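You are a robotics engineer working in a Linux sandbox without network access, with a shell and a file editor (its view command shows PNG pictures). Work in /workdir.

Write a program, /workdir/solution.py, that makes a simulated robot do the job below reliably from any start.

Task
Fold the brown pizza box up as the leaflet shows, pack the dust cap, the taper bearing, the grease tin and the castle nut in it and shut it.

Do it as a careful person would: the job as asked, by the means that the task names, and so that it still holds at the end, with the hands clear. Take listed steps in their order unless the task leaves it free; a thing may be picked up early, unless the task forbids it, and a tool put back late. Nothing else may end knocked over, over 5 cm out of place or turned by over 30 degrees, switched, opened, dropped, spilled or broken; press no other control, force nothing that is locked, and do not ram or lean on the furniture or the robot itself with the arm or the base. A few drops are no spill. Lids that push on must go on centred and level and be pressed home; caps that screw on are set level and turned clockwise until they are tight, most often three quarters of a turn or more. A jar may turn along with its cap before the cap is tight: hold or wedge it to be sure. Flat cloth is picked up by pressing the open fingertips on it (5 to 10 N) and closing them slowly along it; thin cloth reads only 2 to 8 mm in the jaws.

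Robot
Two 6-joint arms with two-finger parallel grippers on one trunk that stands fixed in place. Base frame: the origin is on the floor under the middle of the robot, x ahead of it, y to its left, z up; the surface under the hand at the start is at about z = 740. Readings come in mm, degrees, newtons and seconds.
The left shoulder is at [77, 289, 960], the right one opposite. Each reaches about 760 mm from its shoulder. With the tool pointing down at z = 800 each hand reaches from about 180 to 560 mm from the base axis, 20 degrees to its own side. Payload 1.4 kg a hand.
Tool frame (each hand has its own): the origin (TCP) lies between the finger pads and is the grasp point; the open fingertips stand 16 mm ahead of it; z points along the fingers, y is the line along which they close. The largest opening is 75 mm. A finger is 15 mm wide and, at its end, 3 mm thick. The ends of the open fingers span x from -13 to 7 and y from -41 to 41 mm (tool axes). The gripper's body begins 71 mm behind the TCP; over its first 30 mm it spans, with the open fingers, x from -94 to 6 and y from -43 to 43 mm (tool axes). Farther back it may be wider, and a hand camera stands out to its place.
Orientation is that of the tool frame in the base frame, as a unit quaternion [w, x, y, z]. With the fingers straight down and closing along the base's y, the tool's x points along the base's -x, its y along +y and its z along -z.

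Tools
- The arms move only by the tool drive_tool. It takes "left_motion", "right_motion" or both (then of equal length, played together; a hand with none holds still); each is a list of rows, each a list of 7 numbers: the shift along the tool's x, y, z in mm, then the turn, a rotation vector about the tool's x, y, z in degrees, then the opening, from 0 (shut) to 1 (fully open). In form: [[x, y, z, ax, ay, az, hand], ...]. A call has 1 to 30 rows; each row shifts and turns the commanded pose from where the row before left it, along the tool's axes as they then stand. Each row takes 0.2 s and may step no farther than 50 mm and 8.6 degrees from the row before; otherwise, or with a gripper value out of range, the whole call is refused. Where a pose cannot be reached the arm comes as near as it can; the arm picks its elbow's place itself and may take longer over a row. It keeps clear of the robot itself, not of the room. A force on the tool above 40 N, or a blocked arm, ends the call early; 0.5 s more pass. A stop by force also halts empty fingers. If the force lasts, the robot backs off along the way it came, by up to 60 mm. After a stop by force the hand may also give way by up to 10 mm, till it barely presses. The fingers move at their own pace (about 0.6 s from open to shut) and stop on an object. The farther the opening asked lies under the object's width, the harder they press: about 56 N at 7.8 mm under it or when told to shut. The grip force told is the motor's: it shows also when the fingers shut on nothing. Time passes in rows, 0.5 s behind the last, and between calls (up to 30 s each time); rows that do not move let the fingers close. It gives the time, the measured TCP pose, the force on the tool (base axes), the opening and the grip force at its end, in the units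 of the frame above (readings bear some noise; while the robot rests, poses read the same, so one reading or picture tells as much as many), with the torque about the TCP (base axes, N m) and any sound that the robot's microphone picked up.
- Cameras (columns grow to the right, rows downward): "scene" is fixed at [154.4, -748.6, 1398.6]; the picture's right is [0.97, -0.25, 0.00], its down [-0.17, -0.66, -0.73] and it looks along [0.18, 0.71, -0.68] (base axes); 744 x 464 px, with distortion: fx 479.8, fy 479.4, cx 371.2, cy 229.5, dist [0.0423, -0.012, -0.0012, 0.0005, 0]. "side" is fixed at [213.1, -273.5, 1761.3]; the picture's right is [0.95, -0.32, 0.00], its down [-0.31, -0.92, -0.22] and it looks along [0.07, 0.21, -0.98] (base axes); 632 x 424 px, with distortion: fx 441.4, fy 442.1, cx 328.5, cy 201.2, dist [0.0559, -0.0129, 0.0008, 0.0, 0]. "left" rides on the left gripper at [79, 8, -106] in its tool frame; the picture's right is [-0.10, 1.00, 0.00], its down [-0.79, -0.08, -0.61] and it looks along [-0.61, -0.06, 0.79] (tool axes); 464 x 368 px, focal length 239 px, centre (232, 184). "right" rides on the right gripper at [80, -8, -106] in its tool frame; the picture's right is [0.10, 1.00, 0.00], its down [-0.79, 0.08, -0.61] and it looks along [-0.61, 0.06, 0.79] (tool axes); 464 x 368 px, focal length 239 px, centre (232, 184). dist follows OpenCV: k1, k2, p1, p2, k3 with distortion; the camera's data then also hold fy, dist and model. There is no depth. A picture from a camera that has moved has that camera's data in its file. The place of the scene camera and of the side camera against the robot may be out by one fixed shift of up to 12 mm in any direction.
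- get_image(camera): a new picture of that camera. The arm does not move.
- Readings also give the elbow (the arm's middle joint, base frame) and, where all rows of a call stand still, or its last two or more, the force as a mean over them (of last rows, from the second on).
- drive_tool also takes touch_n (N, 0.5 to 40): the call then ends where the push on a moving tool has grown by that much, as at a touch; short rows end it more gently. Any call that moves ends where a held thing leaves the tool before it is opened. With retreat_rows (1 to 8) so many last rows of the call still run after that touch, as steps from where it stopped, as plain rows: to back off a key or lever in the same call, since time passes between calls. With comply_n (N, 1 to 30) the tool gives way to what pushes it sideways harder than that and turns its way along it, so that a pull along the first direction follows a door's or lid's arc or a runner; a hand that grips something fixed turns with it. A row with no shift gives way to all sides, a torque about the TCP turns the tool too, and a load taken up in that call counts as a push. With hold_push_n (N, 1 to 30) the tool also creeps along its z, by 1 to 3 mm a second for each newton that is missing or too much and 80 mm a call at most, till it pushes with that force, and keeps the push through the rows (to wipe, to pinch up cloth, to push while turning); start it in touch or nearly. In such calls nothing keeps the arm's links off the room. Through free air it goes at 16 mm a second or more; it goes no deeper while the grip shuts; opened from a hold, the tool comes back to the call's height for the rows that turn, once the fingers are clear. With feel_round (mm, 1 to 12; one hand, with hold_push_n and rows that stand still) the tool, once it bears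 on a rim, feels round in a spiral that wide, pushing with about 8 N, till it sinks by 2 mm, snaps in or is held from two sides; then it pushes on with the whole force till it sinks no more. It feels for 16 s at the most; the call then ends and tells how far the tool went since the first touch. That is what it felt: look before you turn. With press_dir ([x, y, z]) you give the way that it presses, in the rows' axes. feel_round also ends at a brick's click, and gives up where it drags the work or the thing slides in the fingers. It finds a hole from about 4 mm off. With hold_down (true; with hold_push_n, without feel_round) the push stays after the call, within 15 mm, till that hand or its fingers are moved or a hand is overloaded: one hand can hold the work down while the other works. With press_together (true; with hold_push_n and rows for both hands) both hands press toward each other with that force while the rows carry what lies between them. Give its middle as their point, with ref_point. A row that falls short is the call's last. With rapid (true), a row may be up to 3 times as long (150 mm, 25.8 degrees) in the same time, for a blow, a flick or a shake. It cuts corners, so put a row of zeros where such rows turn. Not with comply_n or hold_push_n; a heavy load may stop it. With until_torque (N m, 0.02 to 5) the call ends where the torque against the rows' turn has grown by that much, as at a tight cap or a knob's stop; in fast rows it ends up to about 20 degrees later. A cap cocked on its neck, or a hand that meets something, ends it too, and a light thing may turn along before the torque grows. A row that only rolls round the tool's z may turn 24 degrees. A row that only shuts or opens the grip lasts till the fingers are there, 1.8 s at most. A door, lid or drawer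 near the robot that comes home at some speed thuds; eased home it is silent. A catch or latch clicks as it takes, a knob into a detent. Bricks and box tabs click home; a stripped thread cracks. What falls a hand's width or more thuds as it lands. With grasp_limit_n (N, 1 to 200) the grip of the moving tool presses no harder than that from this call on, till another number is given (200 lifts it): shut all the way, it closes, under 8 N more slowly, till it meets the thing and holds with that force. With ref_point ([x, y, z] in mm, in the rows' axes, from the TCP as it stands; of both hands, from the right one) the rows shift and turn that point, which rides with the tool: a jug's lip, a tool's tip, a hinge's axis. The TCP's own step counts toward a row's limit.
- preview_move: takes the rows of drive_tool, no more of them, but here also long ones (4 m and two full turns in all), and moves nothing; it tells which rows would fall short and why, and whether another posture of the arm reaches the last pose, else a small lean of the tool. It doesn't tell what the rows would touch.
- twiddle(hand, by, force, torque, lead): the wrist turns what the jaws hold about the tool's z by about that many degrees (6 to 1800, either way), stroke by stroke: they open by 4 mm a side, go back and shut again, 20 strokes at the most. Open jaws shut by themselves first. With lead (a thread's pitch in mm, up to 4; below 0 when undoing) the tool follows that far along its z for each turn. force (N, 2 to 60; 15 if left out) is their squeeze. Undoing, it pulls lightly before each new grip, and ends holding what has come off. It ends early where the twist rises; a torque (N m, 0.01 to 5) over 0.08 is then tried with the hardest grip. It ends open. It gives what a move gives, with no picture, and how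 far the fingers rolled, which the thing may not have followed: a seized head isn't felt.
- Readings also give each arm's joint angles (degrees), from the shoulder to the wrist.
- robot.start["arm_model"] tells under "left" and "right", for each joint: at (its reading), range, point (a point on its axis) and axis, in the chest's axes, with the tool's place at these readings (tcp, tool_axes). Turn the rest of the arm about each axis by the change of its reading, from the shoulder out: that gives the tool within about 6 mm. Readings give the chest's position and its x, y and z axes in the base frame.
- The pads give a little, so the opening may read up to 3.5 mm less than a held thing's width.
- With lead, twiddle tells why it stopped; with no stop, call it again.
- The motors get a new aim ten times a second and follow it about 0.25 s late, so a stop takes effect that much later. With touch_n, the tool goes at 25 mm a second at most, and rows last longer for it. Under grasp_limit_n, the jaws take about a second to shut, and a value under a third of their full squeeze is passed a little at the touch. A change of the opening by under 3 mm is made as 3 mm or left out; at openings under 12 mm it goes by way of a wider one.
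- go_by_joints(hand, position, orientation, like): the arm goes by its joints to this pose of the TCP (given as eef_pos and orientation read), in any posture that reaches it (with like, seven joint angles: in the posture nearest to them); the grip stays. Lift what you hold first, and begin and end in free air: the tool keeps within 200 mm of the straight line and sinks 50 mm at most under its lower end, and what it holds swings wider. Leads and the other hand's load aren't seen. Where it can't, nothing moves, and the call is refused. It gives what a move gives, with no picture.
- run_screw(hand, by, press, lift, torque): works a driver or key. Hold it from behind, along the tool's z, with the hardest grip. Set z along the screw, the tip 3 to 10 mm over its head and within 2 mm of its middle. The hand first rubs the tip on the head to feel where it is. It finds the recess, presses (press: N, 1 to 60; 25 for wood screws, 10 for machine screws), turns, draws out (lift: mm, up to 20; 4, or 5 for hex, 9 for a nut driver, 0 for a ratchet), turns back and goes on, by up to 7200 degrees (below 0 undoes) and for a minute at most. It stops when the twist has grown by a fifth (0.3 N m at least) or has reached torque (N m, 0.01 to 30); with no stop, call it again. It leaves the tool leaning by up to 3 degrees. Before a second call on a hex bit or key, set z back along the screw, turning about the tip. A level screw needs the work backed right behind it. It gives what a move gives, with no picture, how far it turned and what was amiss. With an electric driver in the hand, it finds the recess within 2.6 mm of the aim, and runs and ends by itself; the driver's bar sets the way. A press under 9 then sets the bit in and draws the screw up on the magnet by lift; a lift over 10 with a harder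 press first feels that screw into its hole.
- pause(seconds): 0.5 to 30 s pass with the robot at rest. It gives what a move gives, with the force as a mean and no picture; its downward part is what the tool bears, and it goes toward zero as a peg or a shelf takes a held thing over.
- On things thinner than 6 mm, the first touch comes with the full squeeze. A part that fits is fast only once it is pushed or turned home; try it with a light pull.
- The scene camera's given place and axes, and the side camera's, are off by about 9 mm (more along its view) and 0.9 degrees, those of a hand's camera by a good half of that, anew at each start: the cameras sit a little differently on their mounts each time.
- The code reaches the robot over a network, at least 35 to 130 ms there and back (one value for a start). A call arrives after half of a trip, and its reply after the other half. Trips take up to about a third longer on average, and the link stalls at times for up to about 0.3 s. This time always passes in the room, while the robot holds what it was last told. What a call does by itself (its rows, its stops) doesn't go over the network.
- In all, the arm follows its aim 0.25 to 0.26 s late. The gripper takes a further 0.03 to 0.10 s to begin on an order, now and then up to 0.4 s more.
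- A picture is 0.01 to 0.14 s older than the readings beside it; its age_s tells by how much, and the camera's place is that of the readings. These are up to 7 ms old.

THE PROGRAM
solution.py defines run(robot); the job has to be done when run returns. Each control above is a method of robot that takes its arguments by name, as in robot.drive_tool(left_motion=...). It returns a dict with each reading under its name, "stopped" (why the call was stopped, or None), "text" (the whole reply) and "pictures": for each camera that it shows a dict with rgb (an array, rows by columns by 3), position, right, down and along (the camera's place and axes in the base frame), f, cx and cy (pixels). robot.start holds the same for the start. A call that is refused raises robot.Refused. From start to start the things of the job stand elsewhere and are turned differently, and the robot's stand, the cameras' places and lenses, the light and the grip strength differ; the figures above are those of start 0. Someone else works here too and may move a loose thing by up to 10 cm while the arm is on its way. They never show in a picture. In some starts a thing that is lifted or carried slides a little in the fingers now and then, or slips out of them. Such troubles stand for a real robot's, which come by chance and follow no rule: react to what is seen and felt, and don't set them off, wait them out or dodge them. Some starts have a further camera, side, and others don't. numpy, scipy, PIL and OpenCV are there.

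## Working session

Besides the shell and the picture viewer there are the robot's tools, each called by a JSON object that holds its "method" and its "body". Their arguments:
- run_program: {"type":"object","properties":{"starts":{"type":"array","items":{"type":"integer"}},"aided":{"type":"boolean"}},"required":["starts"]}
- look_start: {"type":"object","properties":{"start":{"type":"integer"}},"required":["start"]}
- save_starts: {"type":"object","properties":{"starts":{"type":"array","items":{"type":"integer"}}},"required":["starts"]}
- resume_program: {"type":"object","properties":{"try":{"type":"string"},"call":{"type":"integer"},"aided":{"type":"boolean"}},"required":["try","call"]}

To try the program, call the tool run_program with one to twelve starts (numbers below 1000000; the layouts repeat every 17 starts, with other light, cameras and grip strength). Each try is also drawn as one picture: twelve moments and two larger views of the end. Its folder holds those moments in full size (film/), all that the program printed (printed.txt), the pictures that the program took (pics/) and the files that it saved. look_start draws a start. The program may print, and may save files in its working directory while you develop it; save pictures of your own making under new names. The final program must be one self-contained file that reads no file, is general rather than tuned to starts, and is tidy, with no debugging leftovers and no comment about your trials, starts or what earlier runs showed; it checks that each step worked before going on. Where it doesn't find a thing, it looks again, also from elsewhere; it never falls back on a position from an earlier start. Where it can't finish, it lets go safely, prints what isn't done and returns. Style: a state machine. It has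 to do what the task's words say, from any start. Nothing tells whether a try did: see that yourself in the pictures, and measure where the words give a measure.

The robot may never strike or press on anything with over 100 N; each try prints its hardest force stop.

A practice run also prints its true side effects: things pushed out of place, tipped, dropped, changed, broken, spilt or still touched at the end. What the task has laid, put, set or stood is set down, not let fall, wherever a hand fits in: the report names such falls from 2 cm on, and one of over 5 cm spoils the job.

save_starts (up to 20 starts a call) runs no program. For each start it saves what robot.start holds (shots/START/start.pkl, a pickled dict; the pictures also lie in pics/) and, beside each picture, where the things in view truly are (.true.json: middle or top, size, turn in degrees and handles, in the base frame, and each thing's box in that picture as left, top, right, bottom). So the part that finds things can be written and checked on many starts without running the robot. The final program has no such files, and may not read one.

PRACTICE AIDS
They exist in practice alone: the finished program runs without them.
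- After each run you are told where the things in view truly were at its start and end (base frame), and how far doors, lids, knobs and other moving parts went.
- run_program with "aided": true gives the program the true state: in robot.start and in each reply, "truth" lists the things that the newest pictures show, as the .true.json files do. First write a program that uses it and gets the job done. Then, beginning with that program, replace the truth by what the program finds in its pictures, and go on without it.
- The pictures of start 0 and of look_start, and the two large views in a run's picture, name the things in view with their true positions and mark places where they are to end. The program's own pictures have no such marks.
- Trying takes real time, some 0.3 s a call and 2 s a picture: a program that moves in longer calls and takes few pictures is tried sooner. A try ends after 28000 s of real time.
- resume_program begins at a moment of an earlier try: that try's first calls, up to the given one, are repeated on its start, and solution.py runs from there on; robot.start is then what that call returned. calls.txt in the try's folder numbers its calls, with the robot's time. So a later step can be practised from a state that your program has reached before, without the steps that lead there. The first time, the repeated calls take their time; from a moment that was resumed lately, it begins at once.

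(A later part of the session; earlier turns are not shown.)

{"method": "run_program", "body": {"starts": [30,31,32,33]}}

```text
start 30: the program ran to its end; ended at 1489 s after 633 calls; force stops 0; side effects: none; picture: runs/078_start30/film.png
truly, at the start (base frame, mm): brown pizza box middle [390.0, -109.0, 741.0], turned 7.0 degrees; dust cap middle [346.0, -384.0, 749.0], turned 177.0 degrees; brown pizza box inside top [389.0, -107.0, 743.0], turned 7.0 degrees; taper bearing middle [432.0, -500.0, 749.0], turned 84.0 degrees; grease tin middle [467.0, 290.0, 749.0], turned -107.0 degrees; castle nut middle [645.0, 208.0, 749.0], turned -149.0 degrees; brown pizza box left front ear middle [295.0, -237.0, 741.0], turned to -0.0 degrees (shut 90.0, open 0.0); brown pizza box wall top middle [407.0, -252.0, 741.0], turned to -0.0 degrees (shut 90.0, open 0.0); brown pizza box front wall middle [404.0, -223.0, 741.0], turned to -0.0 degrees (shut 90.0, open 0.0); brown pizza box inner wall middle [411.0, -280.0, 741.0], turned to -0.0 degrees (shut 90.0, open 0.0); brown pizza box left side middle [281.0, -123.0, 741.0], turned to 0.0 degrees (shut 90.0, open 0.0); brown pizza box lid flap middle [349.0, 218.0, 741.0], turned to 0.0 degrees (shut 90.0, open 0.0); brown pizza box right front ear middle [513.0, -210.0, 741.0], turned to -0.0 degrees (shut 90.0, open 0.0); brown pizza box left back ear middle [267.0, -9.0, 741.0], turned to 0.0 degrees (shut 90.0, open 0.0); brown pizza box right side middle [499.0, -95.0, 741.0], turned to 0.0 degrees (shut 90.0, open 0.0); brown pizza box back wall middle [375.0, 5.0, 741.0], turned to -0.0 degrees (shut 90.0, open 0.0)
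truly, at the end (base frame, mm): brown pizza box middle [389.0, -58.0, 741.0], turned -4.0 degrees; dust cap middle [420.0, -90.0, 752.0], turned -48.0 degrees; brown pizza box inside top [389.0, -57.0, 743.0], turned -4.0 degrees; grease tin middle [421.0, -21.0, 753.0], turned 124.0 degrees; castle nut middle [358.0, -21.0, 752.0], turned 162.0 degrees; brown pizza box wall top middle [383.0, -144.0, 792.0], turned to 91.6 degrees (shut 90.0, open 0.0); brown pizza box left front ear middle [329.0, -141.0, 767.0], turned to 89.6 degrees (shut 90.0, open 0.0); brown pizza box front wall middle [383.0, -147.0, 767.0], turned to 89.5 degrees (shut 90.0, open 0.0); brown pizza box inner wall middle [383.0, -140.0, 767.0], turned to 87.6 degrees (shut 90.0, open 0.0); brown pizza box lid flap middle [384.0, -136.0, 770.0], turned to 86.7 degrees (shut 90.0, open 0.0); brown pizza box right front ear middle [438.0, -147.0, 767.0], turned to 89.6 degrees (shut 90.0, open 0.0); brown pizza box left side middle [305.0, -53.0, 767.0], turned to 90.7 degrees (shut 90.0, open 0.0); brown pizza box left lid wing middle [309.0, -49.0, 772.0], turned to 90.0 degrees (shut 90.0, open 0.0); brown pizza box lid middle [389.0, -51.0, 792.0], turned to 93.0 degrees (shut 90.0, open 0.0); brown pizza box left back ear middle [339.0, 31.0, 767.0], turned to 89.5 degrees (shut 90.0, open 0.0); brown pizza box right lid wing middle [468.0, -59.0, 772.0], turned to 90.7 degrees (shut 90.0, open 0.0)
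truly, parts that move: brown pizza box left front ear turns from 90 (shut) to 0 (open) degrees: -0 at the start, -76.8 to 152.3 on the way, 89.6 at the end; brown pizza box wall top turns from 90 (shut) to 0 (open) degrees: -0 at the start, -0 to 98.4 on the way, 91.6 at the end; brown pizza box front wall turns from 90 (shut) to 0 (open) degrees: -0 at the start, -0 to 90.6 on the way, 89.5 at the end; brown pizza box inner wall turns from 90 (shut) to 0 (open) degrees: -0 at the start, -0 to 97.6 on the way, 87.6 at the end; brown pizza box left side turns from 90 (shut) to 0 (open) degrees: 0 at the start, 0 to 160.4 on the way, 90.7 at the end; brown pizza box lid flap turns from 90 (shut) to 0 (open) degrees: 0 at the start, -19.5 to 109 on the way, 86.7 at the end; brown pizza box right front ear turns from 90 (shut) to 0 (open) degrees: -0 at the start, -75.9 to 151.8 on the way, 89.6 at the end; brown pizza box left back ear turns from 90 (shut) to 0 (open) degrees: 0 at the start, -76.8 to 152.5 on the way, 89.5 at the end

#0 finding t0 cal18 edge 266 foot 720     
#75 clearing t131    
#118 placing t204 [129 392 -111 7] [150 381 -72 2] [171 379 -67 1] cal36 
#214 sides t406 [231 N11] [267 N94 nf-44 nb-42] [289 F15] [325 F95 ff-42 fb-40] 
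#325 ears t644 [361 nf89 N90 ff91 F92] [396 nb87 N90 fb86 F91] 
#396 front_wall t890 [417 W14 T0 I0] rock(0 w18 F-0) >heard: click, click 
#437 back_wall t1011 [447 376 -67 1] >the right forearm leant on something, up to 4 N >the right forearm leant on something, up to 4 N [468 B35 L27 fl-0] 
#468 wings t1090 [483 fw92 B31 L27] [498 nw91 B27 L28] 
#498 flap t1184 [507 390 -60 -3] [521 fl63 B2 L22] 
#522 packing t1245     [592 391 -59 -3] 
#592 shutting t1380 [619 B88 L91 fl100] [633 B88 L91] 
!The box is folded, packed and shut. 
end #633 t1489 cpu118

start 31: the program ran to its end; ended at 1567 s after 679 calls; force stops 0; side effects: none; picture: runs/078_start31/film.png
truly, at the start (base frame, mm): brown pizza box middle [408.0, -96.0, 741.0], turned -19.0 degrees; dust cap middle [375.0, -377.0, 749.0], turned 5.0 degrees; brown pizza box inside top [408.0, -94.0, 743.0], turned -19.0 degrees; taper bearing middle [604.0, -317.0, 749.0], turned -63.0 degrees; grease tin middle [330.0, 361.0, 749.0], turned 85.0 degrees; castle nut middle [594.0, 318.0, 749.0], turned -172.0 degrees; brown pizza box wall top middle [360.0, -231.0, 741.0], turned to -0.0 degrees (shut 90.0, open 0.0); brown pizza box front wall middle [370.0, -204.0, 741.0], turned to -0.0 degrees (shut 90.0, open 0.0); brown pizza box inner wall middle [351.0, -258.0, 741.0], turned to -0.0 degrees (shut 90.0, open 0.0); brown pizza box right front ear middle [473.0, -241.0, 741.0], turned to -0.0 degrees (shut 90.0, open 0.0); brown pizza box left front ear middle [266.0, -168.0, 741.0], turned to -0.0 degrees (shut 90.0, open 0.0); brown pizza box left back ear middle [342.0, 48.0, 741.0], turned to 0.0 degrees (shut 90.0, open 0.0); brown pizza box left lid wing middle [389.0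, 152.0, 741.0], turned to 0.0 degrees (shut 90.0, open 0.0); brown pizza box right side middle [511.0, -132.0, 741.0], turned to 0.0 degrees (shut 90.0, open 0.0); brown pizza box left side middle [304.0, -59.0, 741.0], turned to 0.0 degrees (shut 90.0, open 0.0); brown pizza box lid middle [482.0, 116.0, 741.0], turned to 0.0 degrees (shut 90.0, open 0.0)
truly, at the end (base frame, mm): brown pizza box middle [388.0, -66.0, 741.0], turned -2.0 degrees; dust cap middle [421.0, -106.0, 752.0], turned 138.0 degrees; brown pizza box inside top [388.0, -65.0, 743.0], turned -2.0 degrees; taper bearing middle [355.0, -101.0, 752.0], turned -27.0 degrees; grease tin middle [421.0, -33.0, 753.0], turned -76.0 degrees; castle nut middle [357.0, -31.0, 752.0], turned 169.0 degrees; brown pizza box wall top middle [385.0, -152.0, 793.0], turned to 86.1 degrees (shut 90.0, open 0.0); brown pizza box left front ear middle [330.0, -150.0, 767.0], turned to 89.6 degrees (shut 90.0, open 0.0); brown pizza box front wall middle [385.0, -156.0, 767.0], turned to 89.5 degrees (shut 90.0, open 0.0); brown pizza box inner wall middle [385.0, -148.0, 768.0], turned to 93.0 degrees (shut 90.0, open 0.0); brown pizza box lid flap middle [385.0, -144.0, 771.0], turned to 87.1 degrees (shut 90.0, open 0.0); brown pizza box right front ear middle [440.0, -154.0, 767.0], turned to 89.6 degrees (shut 90.0, open 0.0); brown pizza box left side middle [304.0, -63.0, 767.0], turned to 90.4 degrees (shut 90.0, open 0.0); brown pizza box left lid wing middle [309.0, -59.0, 772.0], turned to 90.3 degrees (shut 90.0, open 0.0); brown pizza box lid middle [388.0, -59.0, 792.0], turned to 92.6 degrees (shut 90.0, open 0.0); brown pizza box left back ear middle [336.0, 22.0, 767.0], turned to 89.5 degrees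 (shut 90.0, open 0.0)
truly, parts that move: brown pizza box wall top turns from 90 (shut) to 0 (open) degrees: -0 at the start, -0 to 98.3 on the way, 86.1 at the end; brown pizza box front wall turns from 90 (shut) to 0 (open) degrees: -0 at the start, -1.2 to 90.5 on the way, 89.5 at the end; brown pizza box inner wall turns from 90 (shut) to 0 (open) degrees: -0 at the start, -0 to 100.5 on the way, 93 at the end; brown pizza box right front ear turns from 90 (shut) to 0 (open) degrees: -0 at the start, -74.9 to 152.4 on the way, 89.6 at the end; brown pizza box left front ear turns from 90 (shut) to 0 (open) degrees: -0 at the start, -69.8 to 151.5 on the way, 89.6 at the end; brown pizza box left back ear turns from 90 (shut) to 0 (open) degrees: 0 at the start, -69.7 to 151.3 on the way, 89.5 at the end; brown pizza box left lid wing turns from 90 (shut) to 0 (open) degrees: 0 at the start, 0 to 155.9 on the way, 90.3 at the end; brown pizza box right side turns from 90 (shut) to 0 (open) degrees: 0 at the start, 0 to 159.8 on the way, 90 at the end

#0 finding t0 cal20 edge 266 foot 642     
#75 clearing t135     
#132 placing t225 [143 407 -97 -20] [167 382 -63 -6] [192 376 -60 -2] cal37 
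#235 sides t434 [253 N10] [289 N92 nf-39 nb-38] [311 F19] [346 F95 ff-41 fb-39] 
#346 ears t671 [382 nf91 N92 ff91 F92] [419 nb87 N91 fb85 F91] 
#419 front_wall t924 [442 W13 T3 I-4] rock(0 w18 F0) >heard: click, click 
#461 back_wall t1044 [471 386 -70 -2] [492 B40 L16 fl-14] 
#492 wings t1122 [507 fw92 B37 L17] [522 nw90 B35 L17] 
#522 flap t1214 [531 388 -63 -2] [545 fl62 B5 L16] 
#546 packing t1275    >heard: thud 
!packing: stopped in row 5 (left hand): the held thing left the tool [597 389 -63 -2]   [638 389 -63 -2] 
#638 shutting t1456 [665 B88 L91 fl100] [679 B87 L88] 
!The box is folded, packed and shut. 
end #679 t1567 cpu119

start 32: the program ran to its end; ended at 1548 s after 668 calls; force stops 1, the hardest at 49 N; side effects: none; picture: runs/078_start32/film.png
truly, at the start (base frame, mm): brown pizza box middle [433.0, 36.0, 741.0], turned 8.0 degrees; dust cap middle [308.0, -211.0, 749.0], turned 71.0 degrees; brown pizza box inside top [433.0, 38.0, 743.0], turned 8.0 degrees; taper bearing middle [242.0, -6.0, 749.0], turned -170.0 degrees; grease tin middle [589.0, 337.0, 749.0], turned -11.0 degrees; castle nut middle [439.0, 486.0, 749.0], turned 51.0 degrees; brown pizza box left lid wing middle [302.0, 247.0, 741.0], turned to 0.0 degrees (shut 90.0, open 0.0); brown pizza box left side middle [324.0, 21.0, 741.0], turned to 0.0 degrees (shut 90.0, open 0.0); brown pizza box lid middle [401.0, 258.0, 741.0], turned to 0.0 degrees (shut 90.0, open 0.0); brown pizza box left back ear middle [308.0, 134.0, 741.0], turned to 0.0 degrees (shut 90.0, open 0.0); brown pizza box left front ear middle [341.0, -93.0, 741.0], turned to -0.0 degrees (shut 90.0, open 0.0); brown pizza box back wall middle [417.0, 150.0, 741.0], turned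 to -0.0 degrees (shut 90.0, open 0.0); brown pizza box lid flap middle [386.0, 362.0, 741.0], turned to 0.0 degrees (shut 90.0, open 0.0); brown pizza box right lid wing middle [499.0, 275.0, 741.0], turned to 0.0 degrees (shut 90.0, open 0.0); brown pizza box front wall middle [449.0, -78.0, 741.0], turned to -0.0 degrees (shut 90.0, open 0.0); brown pizza box wall top middle [453.0, -106.0, 741.0], turned to -0.0 degrees (shut 90.0, open 0.0)
truly, at the end (base frame, mm): brown pizza box middle [386.0, -60.0, 741.0], turned -3.0 degrees; dust cap middle [418.0, -95.0, 752.0], turned 171.0 degrees; brown pizza box inside top [386.0, -58.0, 743.0], turned -3.0 degrees; taper bearing middle [355.0, -90.0, 752.0], turned -179.0 degrees; grease tin middle [415.0, -21.0, 753.0], turned -131.0 degrees; castle nut middle [353.0, -19.0, 752.0], turned -2.0 degrees; brown pizza box wall top middle [381.0, -146.0, 792.0], turned to 91.0 degrees (shut 90.0, open 0.0); brown pizza box left front ear middle [326.0, -142.0, 767.0], turned to 89.6 degrees (shut 90.0, open 0.0); brown pizza box front wall middle [380.0, -149.0, 767.0], turned to 89.4 degrees (shut 90.0, open 0.0); brown pizza box inner wall middle [381.0, -142.0, 767.0], turned to 88.2 degrees (shut 90.0, open 0.0); brown pizza box lid flap middle [381.0, -137.0, 768.0], turned to 86.2 degrees (shut 90.0, open 0.0); brown pizza box right front ear middle [435.0, -149.0, 767.0], turned to 89.6 degrees (shut 90.0, open 0.0); brown pizza box left side middle [302.0, -55.0, 767.0], turned to 90.0 degrees (shut 90.0, open 0.0); brown pizza box left lid wing middle [307.0, -51.0, 771.0], turned to 90.8 degrees (shut 90.0, open 0.0); brown pizza box lid middle [386.0, -53.0, 791.0], turned to 93.5 degrees (shut 90.0, open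 0.0); brown pizza box left back ear middle [335.0, 29.0, 767.0], turned to 89.5 degrees (shut 90.0, open 0.0)
truly, parts that move: brown pizza box left lid wing turns from 90 (shut) to 0 (open) degrees: 0 at the start, 0 to 158.2 on the way, 90.8 at the end; brown pizza box left side turns from 90 (shut) to 0 (open) degrees: 0 at the start, 0 to 159.9 on the way, 90 at the end; brown pizza box lid turns from 90 (shut) to 0 (open) degrees: 0 at the start, -1 to 93.5 on the way, 93.5 at the end; brown pizza box left back ear turns from 90 (shut) to 0 (open) degrees: 0 at the start, -75 to 151.6 on the way, 89.5 at the end; brown pizza box left front ear turns from 90 (shut) to 0 (open) degrees: -0 at the start, -75 to 151.2 on the way, 89.6 at the end; brown pizza box back wall turns from 90 (shut) to 0 (open) degrees: -0 at the start, -2.2 to 90.5 on the way, 87.6 at the end; brown pizza box lid flap turns from 90 (shut) to 0 (open) degrees: 0 at the start, -19.2 to 109.8 on the way, 86.2 at the end; brown pizza box right lid wing turns from 90 (shut) to 0 (open) degrees: 0 at the start, 0 to 158.4 on the way, 90.7 at the end

#0 finding t0 cal20 edge 224 foot 600     
#75 clearing t133    
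#120 placing t211 [131 436 33 8] [157 388 -46 2] [181 381 -55 2] cal40 
#224 sides t414 [240 N9] [278 N94 nf-42 nb-40] [299 F16] [335 F95 ff-41 fb-39] 
#335 ears t649 [371 nf91 N91 ff91 F92] [407 nb87 N91 fb87 F92] 
#407 front_wall t895 
!front_wall: stopped in row 6 (left hand):  at 49 N [430 W0 T-7 I9] [452 W16 T-5 I5] rock(0 w19 F1) >heard: click, click 
#472 back_wall t1074 [482 380 -52 3] [503 B34 L27 fl0] 
#503 wings t1151 [518 fw91 B30 L29] [533 nw92 B26 L29] 
#533 flap t1244 [542 390 -63 -3] [556 fl60 B2 L22] 
#557 packing t1304     [627 392 -61 -3] 
#627 shutting t1439 [654 B88 L92 fl100] [668 B89 L87] 
!The box is folded, packed and shut. 
end #668 t1548 cpu123

start 33: the program ran to its end; ended at 1407 s after 603 calls; force stops 0; side effects: none; picture: runs/078_start33/film.png
truly, at the start (base frame, mm): brown pizza box middle [404.0, -92.0, 741.0], turned -11.0 degrees; dust cap middle [307.0, -422.0, 749.0], turned 155.0 degrees; brown pizza box inside top [404.0, -90.0, 743.0], turned -11.0 degrees; taper bearing middle [512.0, -324.0, 749.0], turned -74.0 degrees; grease tin middle [447.0, 407.0, 749.0], turned -40.0 degrees; castle nut middle [385.0, 311.0, 749.0], turned 154.0 degrees; brown pizza box left lid wing middle [350.0, 151.0, 741.0], turned to 0.0 degrees (shut 90.0, open 0.0); brown pizza box left back ear middle [319.0, 41.0, 741.0], turned to 0.0 degrees (shut 90.0, open 0.0); brown pizza box lid middle [447.0, 128.0, 741.0], turned to 0.0 degrees (shut 90.0, open 0.0); brown pizza box left front ear middle [274.0, -184.0, 741.0], turned to -0.0 degrees (shut 90.0, open 0.0); brown pizza box back wall middle [426.0, 21.0, 741.0], turned to -0.0 degrees (shut 90.0, open 0.0); brown pizza box left side middle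 [296.0, -71.0, 741.0], turned to 0.0 degrees (shut 90.0, open 0.0); brown pizza box front wall middle [382.0, -205.0, 741.0], turned to -0.0 degrees (shut 90.0, open 0.0); brown pizza box wall top middle [376.0, -233.0, 741.0], turned to -0.0 degrees (shut 90.0, open 0.0); brown pizza box lid flap middle [467.0, 231.0, 741.0], turned to 0.0 degrees (shut 90.0, open 0.0); brown pizza box inner wall middle [371.0, -261.0, 741.0], turned to -0.0 degrees (shut 90.0, open 0.0)
truly, at the end (base frame, mm): brown pizza box middle [388.0, -54.0, 741.0], turned -2.0 degrees; dust cap middle [420.0, -85.0, 752.0], turned -59.0 degrees; grease tin middle [414.0, -18.0, 753.0], turned 173.0 degrees; castle nut middle [358.0, -16.0, 752.0], turned 117.0 degrees; brown pizza box wall top middle [385.0, -140.0, 793.0], turned to 88.8 degrees (shut 90.0, open 0.0); brown pizza box left front ear middle [330.0, -138.0, 767.0], turned to 89.6 degrees (shut 90.0, open 0.0); brown pizza box front wall middle [385.0, -143.0, 767.0], turned to 89.4 degrees (shut 90.0, open 0.0); brown pizza box inner wall middle [385.0, -136.0, 768.0], turned to 90.4 degrees (shut 90.0, open 0.0); brown pizza box lid flap middle [385.0, -132.0, 770.0], turned to 86.9 degrees (shut 90.0, open 0.0); brown pizza box left side middle [304.0, -51.0, 767.0], turned to 90.0 degrees (shut 90.0, open 0.0); brown pizza box left lid wing middle [309.0, -47.0, 772.0], turned to 90.1 degrees (shut 90.0, open 0.0); brown pizza box lid middle [388.0, -47.0, 792.0], turned to 92.8 degrees (shut 90.0, open 0.0); brown pizza box left back ear middle [336.0, 34.0, 767.0], turned to 89.5 degrees (shut 90.0, open 0.0); brown pizza box back wall middle [392.0, 36.0, 767.0], turned to 87.5 degrees (shut 90.0, open 0.0); brown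 pizza box right lid wing middle [467.0, -53.0, 772.0], turned to 91.1 degrees (shut 90.0, open 0.0); brown pizza box right side middle [472.0, -57.0, 767.0], turned to 90.3 degrees (shut 90.0, open 0.0)
truly, parts that move: brown pizza box left lid wing turns from 90 (shut) to 0 (open) degrees: 0 at the start, 0 to 156.8 on the way, 90.1 at the end; brown pizza box left back ear turns from 90 (shut) to 0 (open) degrees: 0 at the start, -72.6 to 152.2 on the way, 89.5 at the end; brown pizza box lid turns from 90 (shut) to 0 (open) degrees: 0 at the start, -0.9 to 92.8 on the way, 92.8 at the end; brown pizza box left front ear turns from 90 (shut) to 0 (open) degrees: -0 at the start, -72.6 to 151.6 on the way, 89.6 at the end; brown pizza box back wall turns from 90 (shut) to 0 (open) degrees: -0 at the start, -2.2 to 90.5 on the way, 87.5 at the end; brown pizza box left side turns from 90 (shut) to 0 (open) degrees: 0 at the start, 0 to 159.1 on the way, 90 at the end; brown pizza box front wall turns from 90 (shut) to 0 (open) degrees: -0 at the start, -0.7 to 90.5 on the way, 89.4 at the end; brown pizza box wall top turns from 90 (shut) to 0 (open) degrees: -0 at the start, -0 to 98.3 on the way, 88.8 at the end

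#0 finding t0 cal20 edge 158 foot 534     
#75 clearing t132   
#104 placing t180 [114 404 -96 -11] [136 379 -66 -3] cal40 
#179 sides t332 [196 N10] [233 N93 nf-40 nb-38] [255 F18] [291 F94 ff-40 fb-39] 
#291 ears t564 [328 nf91 N90 ff91 F91] [364 nb87 N90 fb88 F92] 
#364 front_wall t814 [385 W15 T-8 I7] rock(0 w18 F-0) rock(0 w9 F5) >heard: click, click 
#408 back_wall t942 [418 377 -60 -2] >the right forearm leant on something, up to 4 N [439 B34 L27 fl0] 
#439 wings t1018 [454 fw92 B29 L27] [469 nw91 B26 L28] 
#469 flap t1110 [478 389 -62 -2] [492 fl62 B4 L20] 
#493 packing t1170     [562 391 -59 -2] 
#562 shutting t1298 [589 B87 L92 fl104] [603 B87 L91] 
!The box is folded, packed and shut. 
end #603 t1407 cpu115
```

```bash
cd /workdir; cat w/build.py; grep -n "trace" w/*.py | grep -v "^w/dev\|^w/build"; wc -l w/core.py w/shape.py w/sight.py w/room.py w/job.py
```

```text
"""python3 w/build.py [out] : joins the modules into one file"""
import re,sys
HEAD='''"""Folds the pizza box as its leaflet shows, packs the four parts in it and shuts it.

The program is a state machine (class Job, at the end). Each state looks at the box, does one piece of work, and
looks again; it names the next state only when the pictures show its own part done. Lengths are in mm, angles in
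degrees and forces in N.
"""
'''
out=HEAD
for m in ('core','shape','sight','room','job'):
    t=open(f'/workdir/w/{m}.py').read()
    t=re.sub(r'^from (core|shape|sight|room) import \*\n+','\n',t)
    t=re.sub(r'^ *self\.trace\(.*\n','',t,flags=re.M)
    out+=t.rstrip('\n')+'\n\n'
out=out.rstrip('\n')+'\n'
assert 'trace(' not in out.replace('np.trace(','')
compile(out,'solution.py','exec')
open(sys.argv[1] if len(sys.argv)>1 else '/workdir/solution.py','w').write(out)
print(len(out.split('\n')),'lines')
w/core.py:55:    if np.trace(matrix) < 0:
w/core.py:57:    return skew * np.degrees(np.arctan2(norm(skew), (np.trace(matrix) - 1) / 2)) / max(norm(skew), 1e-12)
w/dry.py:25:    def trace(s,*a): pass
w/dry.py:66:    except SystemExit: print([f.name for f in traceback.extract_tb(sys.exc_info()[1].__context__.__traceback__)][1:-1])
w/ex.py:44:            import traceback; print('ERR',repr(e)[:300],[f.lineno for f in traceback.extract_tb(e.__traceback__)])
w/job.py:43:            self.trace(arm, "bear", push + more)
w/job.py:123:            self.trace(arm, f"drag{arm.aim.force.round()}", norm((arm.aim.tip - arm.now.tip)[:2]))
w/job.py:153:        self.trace(arm, f"closed{arm.squeeze:.0f}", inset_now())
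w/job.py:161:        self.trace(arm, f"rolled{arm.squeeze:.0f}", inset_now())
w/job.py:198:        self.trace(arm, 'peak', reached)
w/job.py:240:        self.trace(arm, "heave", peak)
w/job.py:287:        self.trace(arm, f"grip{choice}", merit(choice)[1])
w/job.py:291:        self.trace(arm, "peak", 0)
w/job.py:383:                self.trace(arm, f"{(arm.now.tip - arm.aim.tip).round()}", 0)
w/job.py:387:        self.trace(arm, "pinch", 0)
w/job.py:403:            self.trace(arm, "rock", 0)
w/job.py:422:        self.trace(self.front, "seat", 0)
w/job.py:491:        self.trace(self.rear, "lid", 0)
w/job.py:554:        self.trace(arm, f"pick{lean}", arm.now.tip[2] - TABLE)
w/job.py:569:        self.trace(arm, "put", arm.now.tip[2] - TABLE)
w/job.py:581:                self.trace(arm, f"to{self.box.local(place)[:2].round()}h{heading:.0f}", room)
w/job.py:614:        self.trace(rear, f"lid{(rear.now.tip - rear.aim.tip).round()}", 0)
w/job.py:617:        self.trace(front, "backed", 0)
w/job.py:621:        self.trace(front, "tuck", 0)
w/job.py:623:        self.trace(front, "in", 0)
w/job.py:627:        self.trace(front, "down", 0)
w/job.py:637:        self.trace(self.front, "pressed", self.front.now.tip[2] - TABLE)
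   344 w/core.py
   160 w/shape.py
   354 w/sight.py
   299 w/room.py
   869 w/job.py
  2026 total
```

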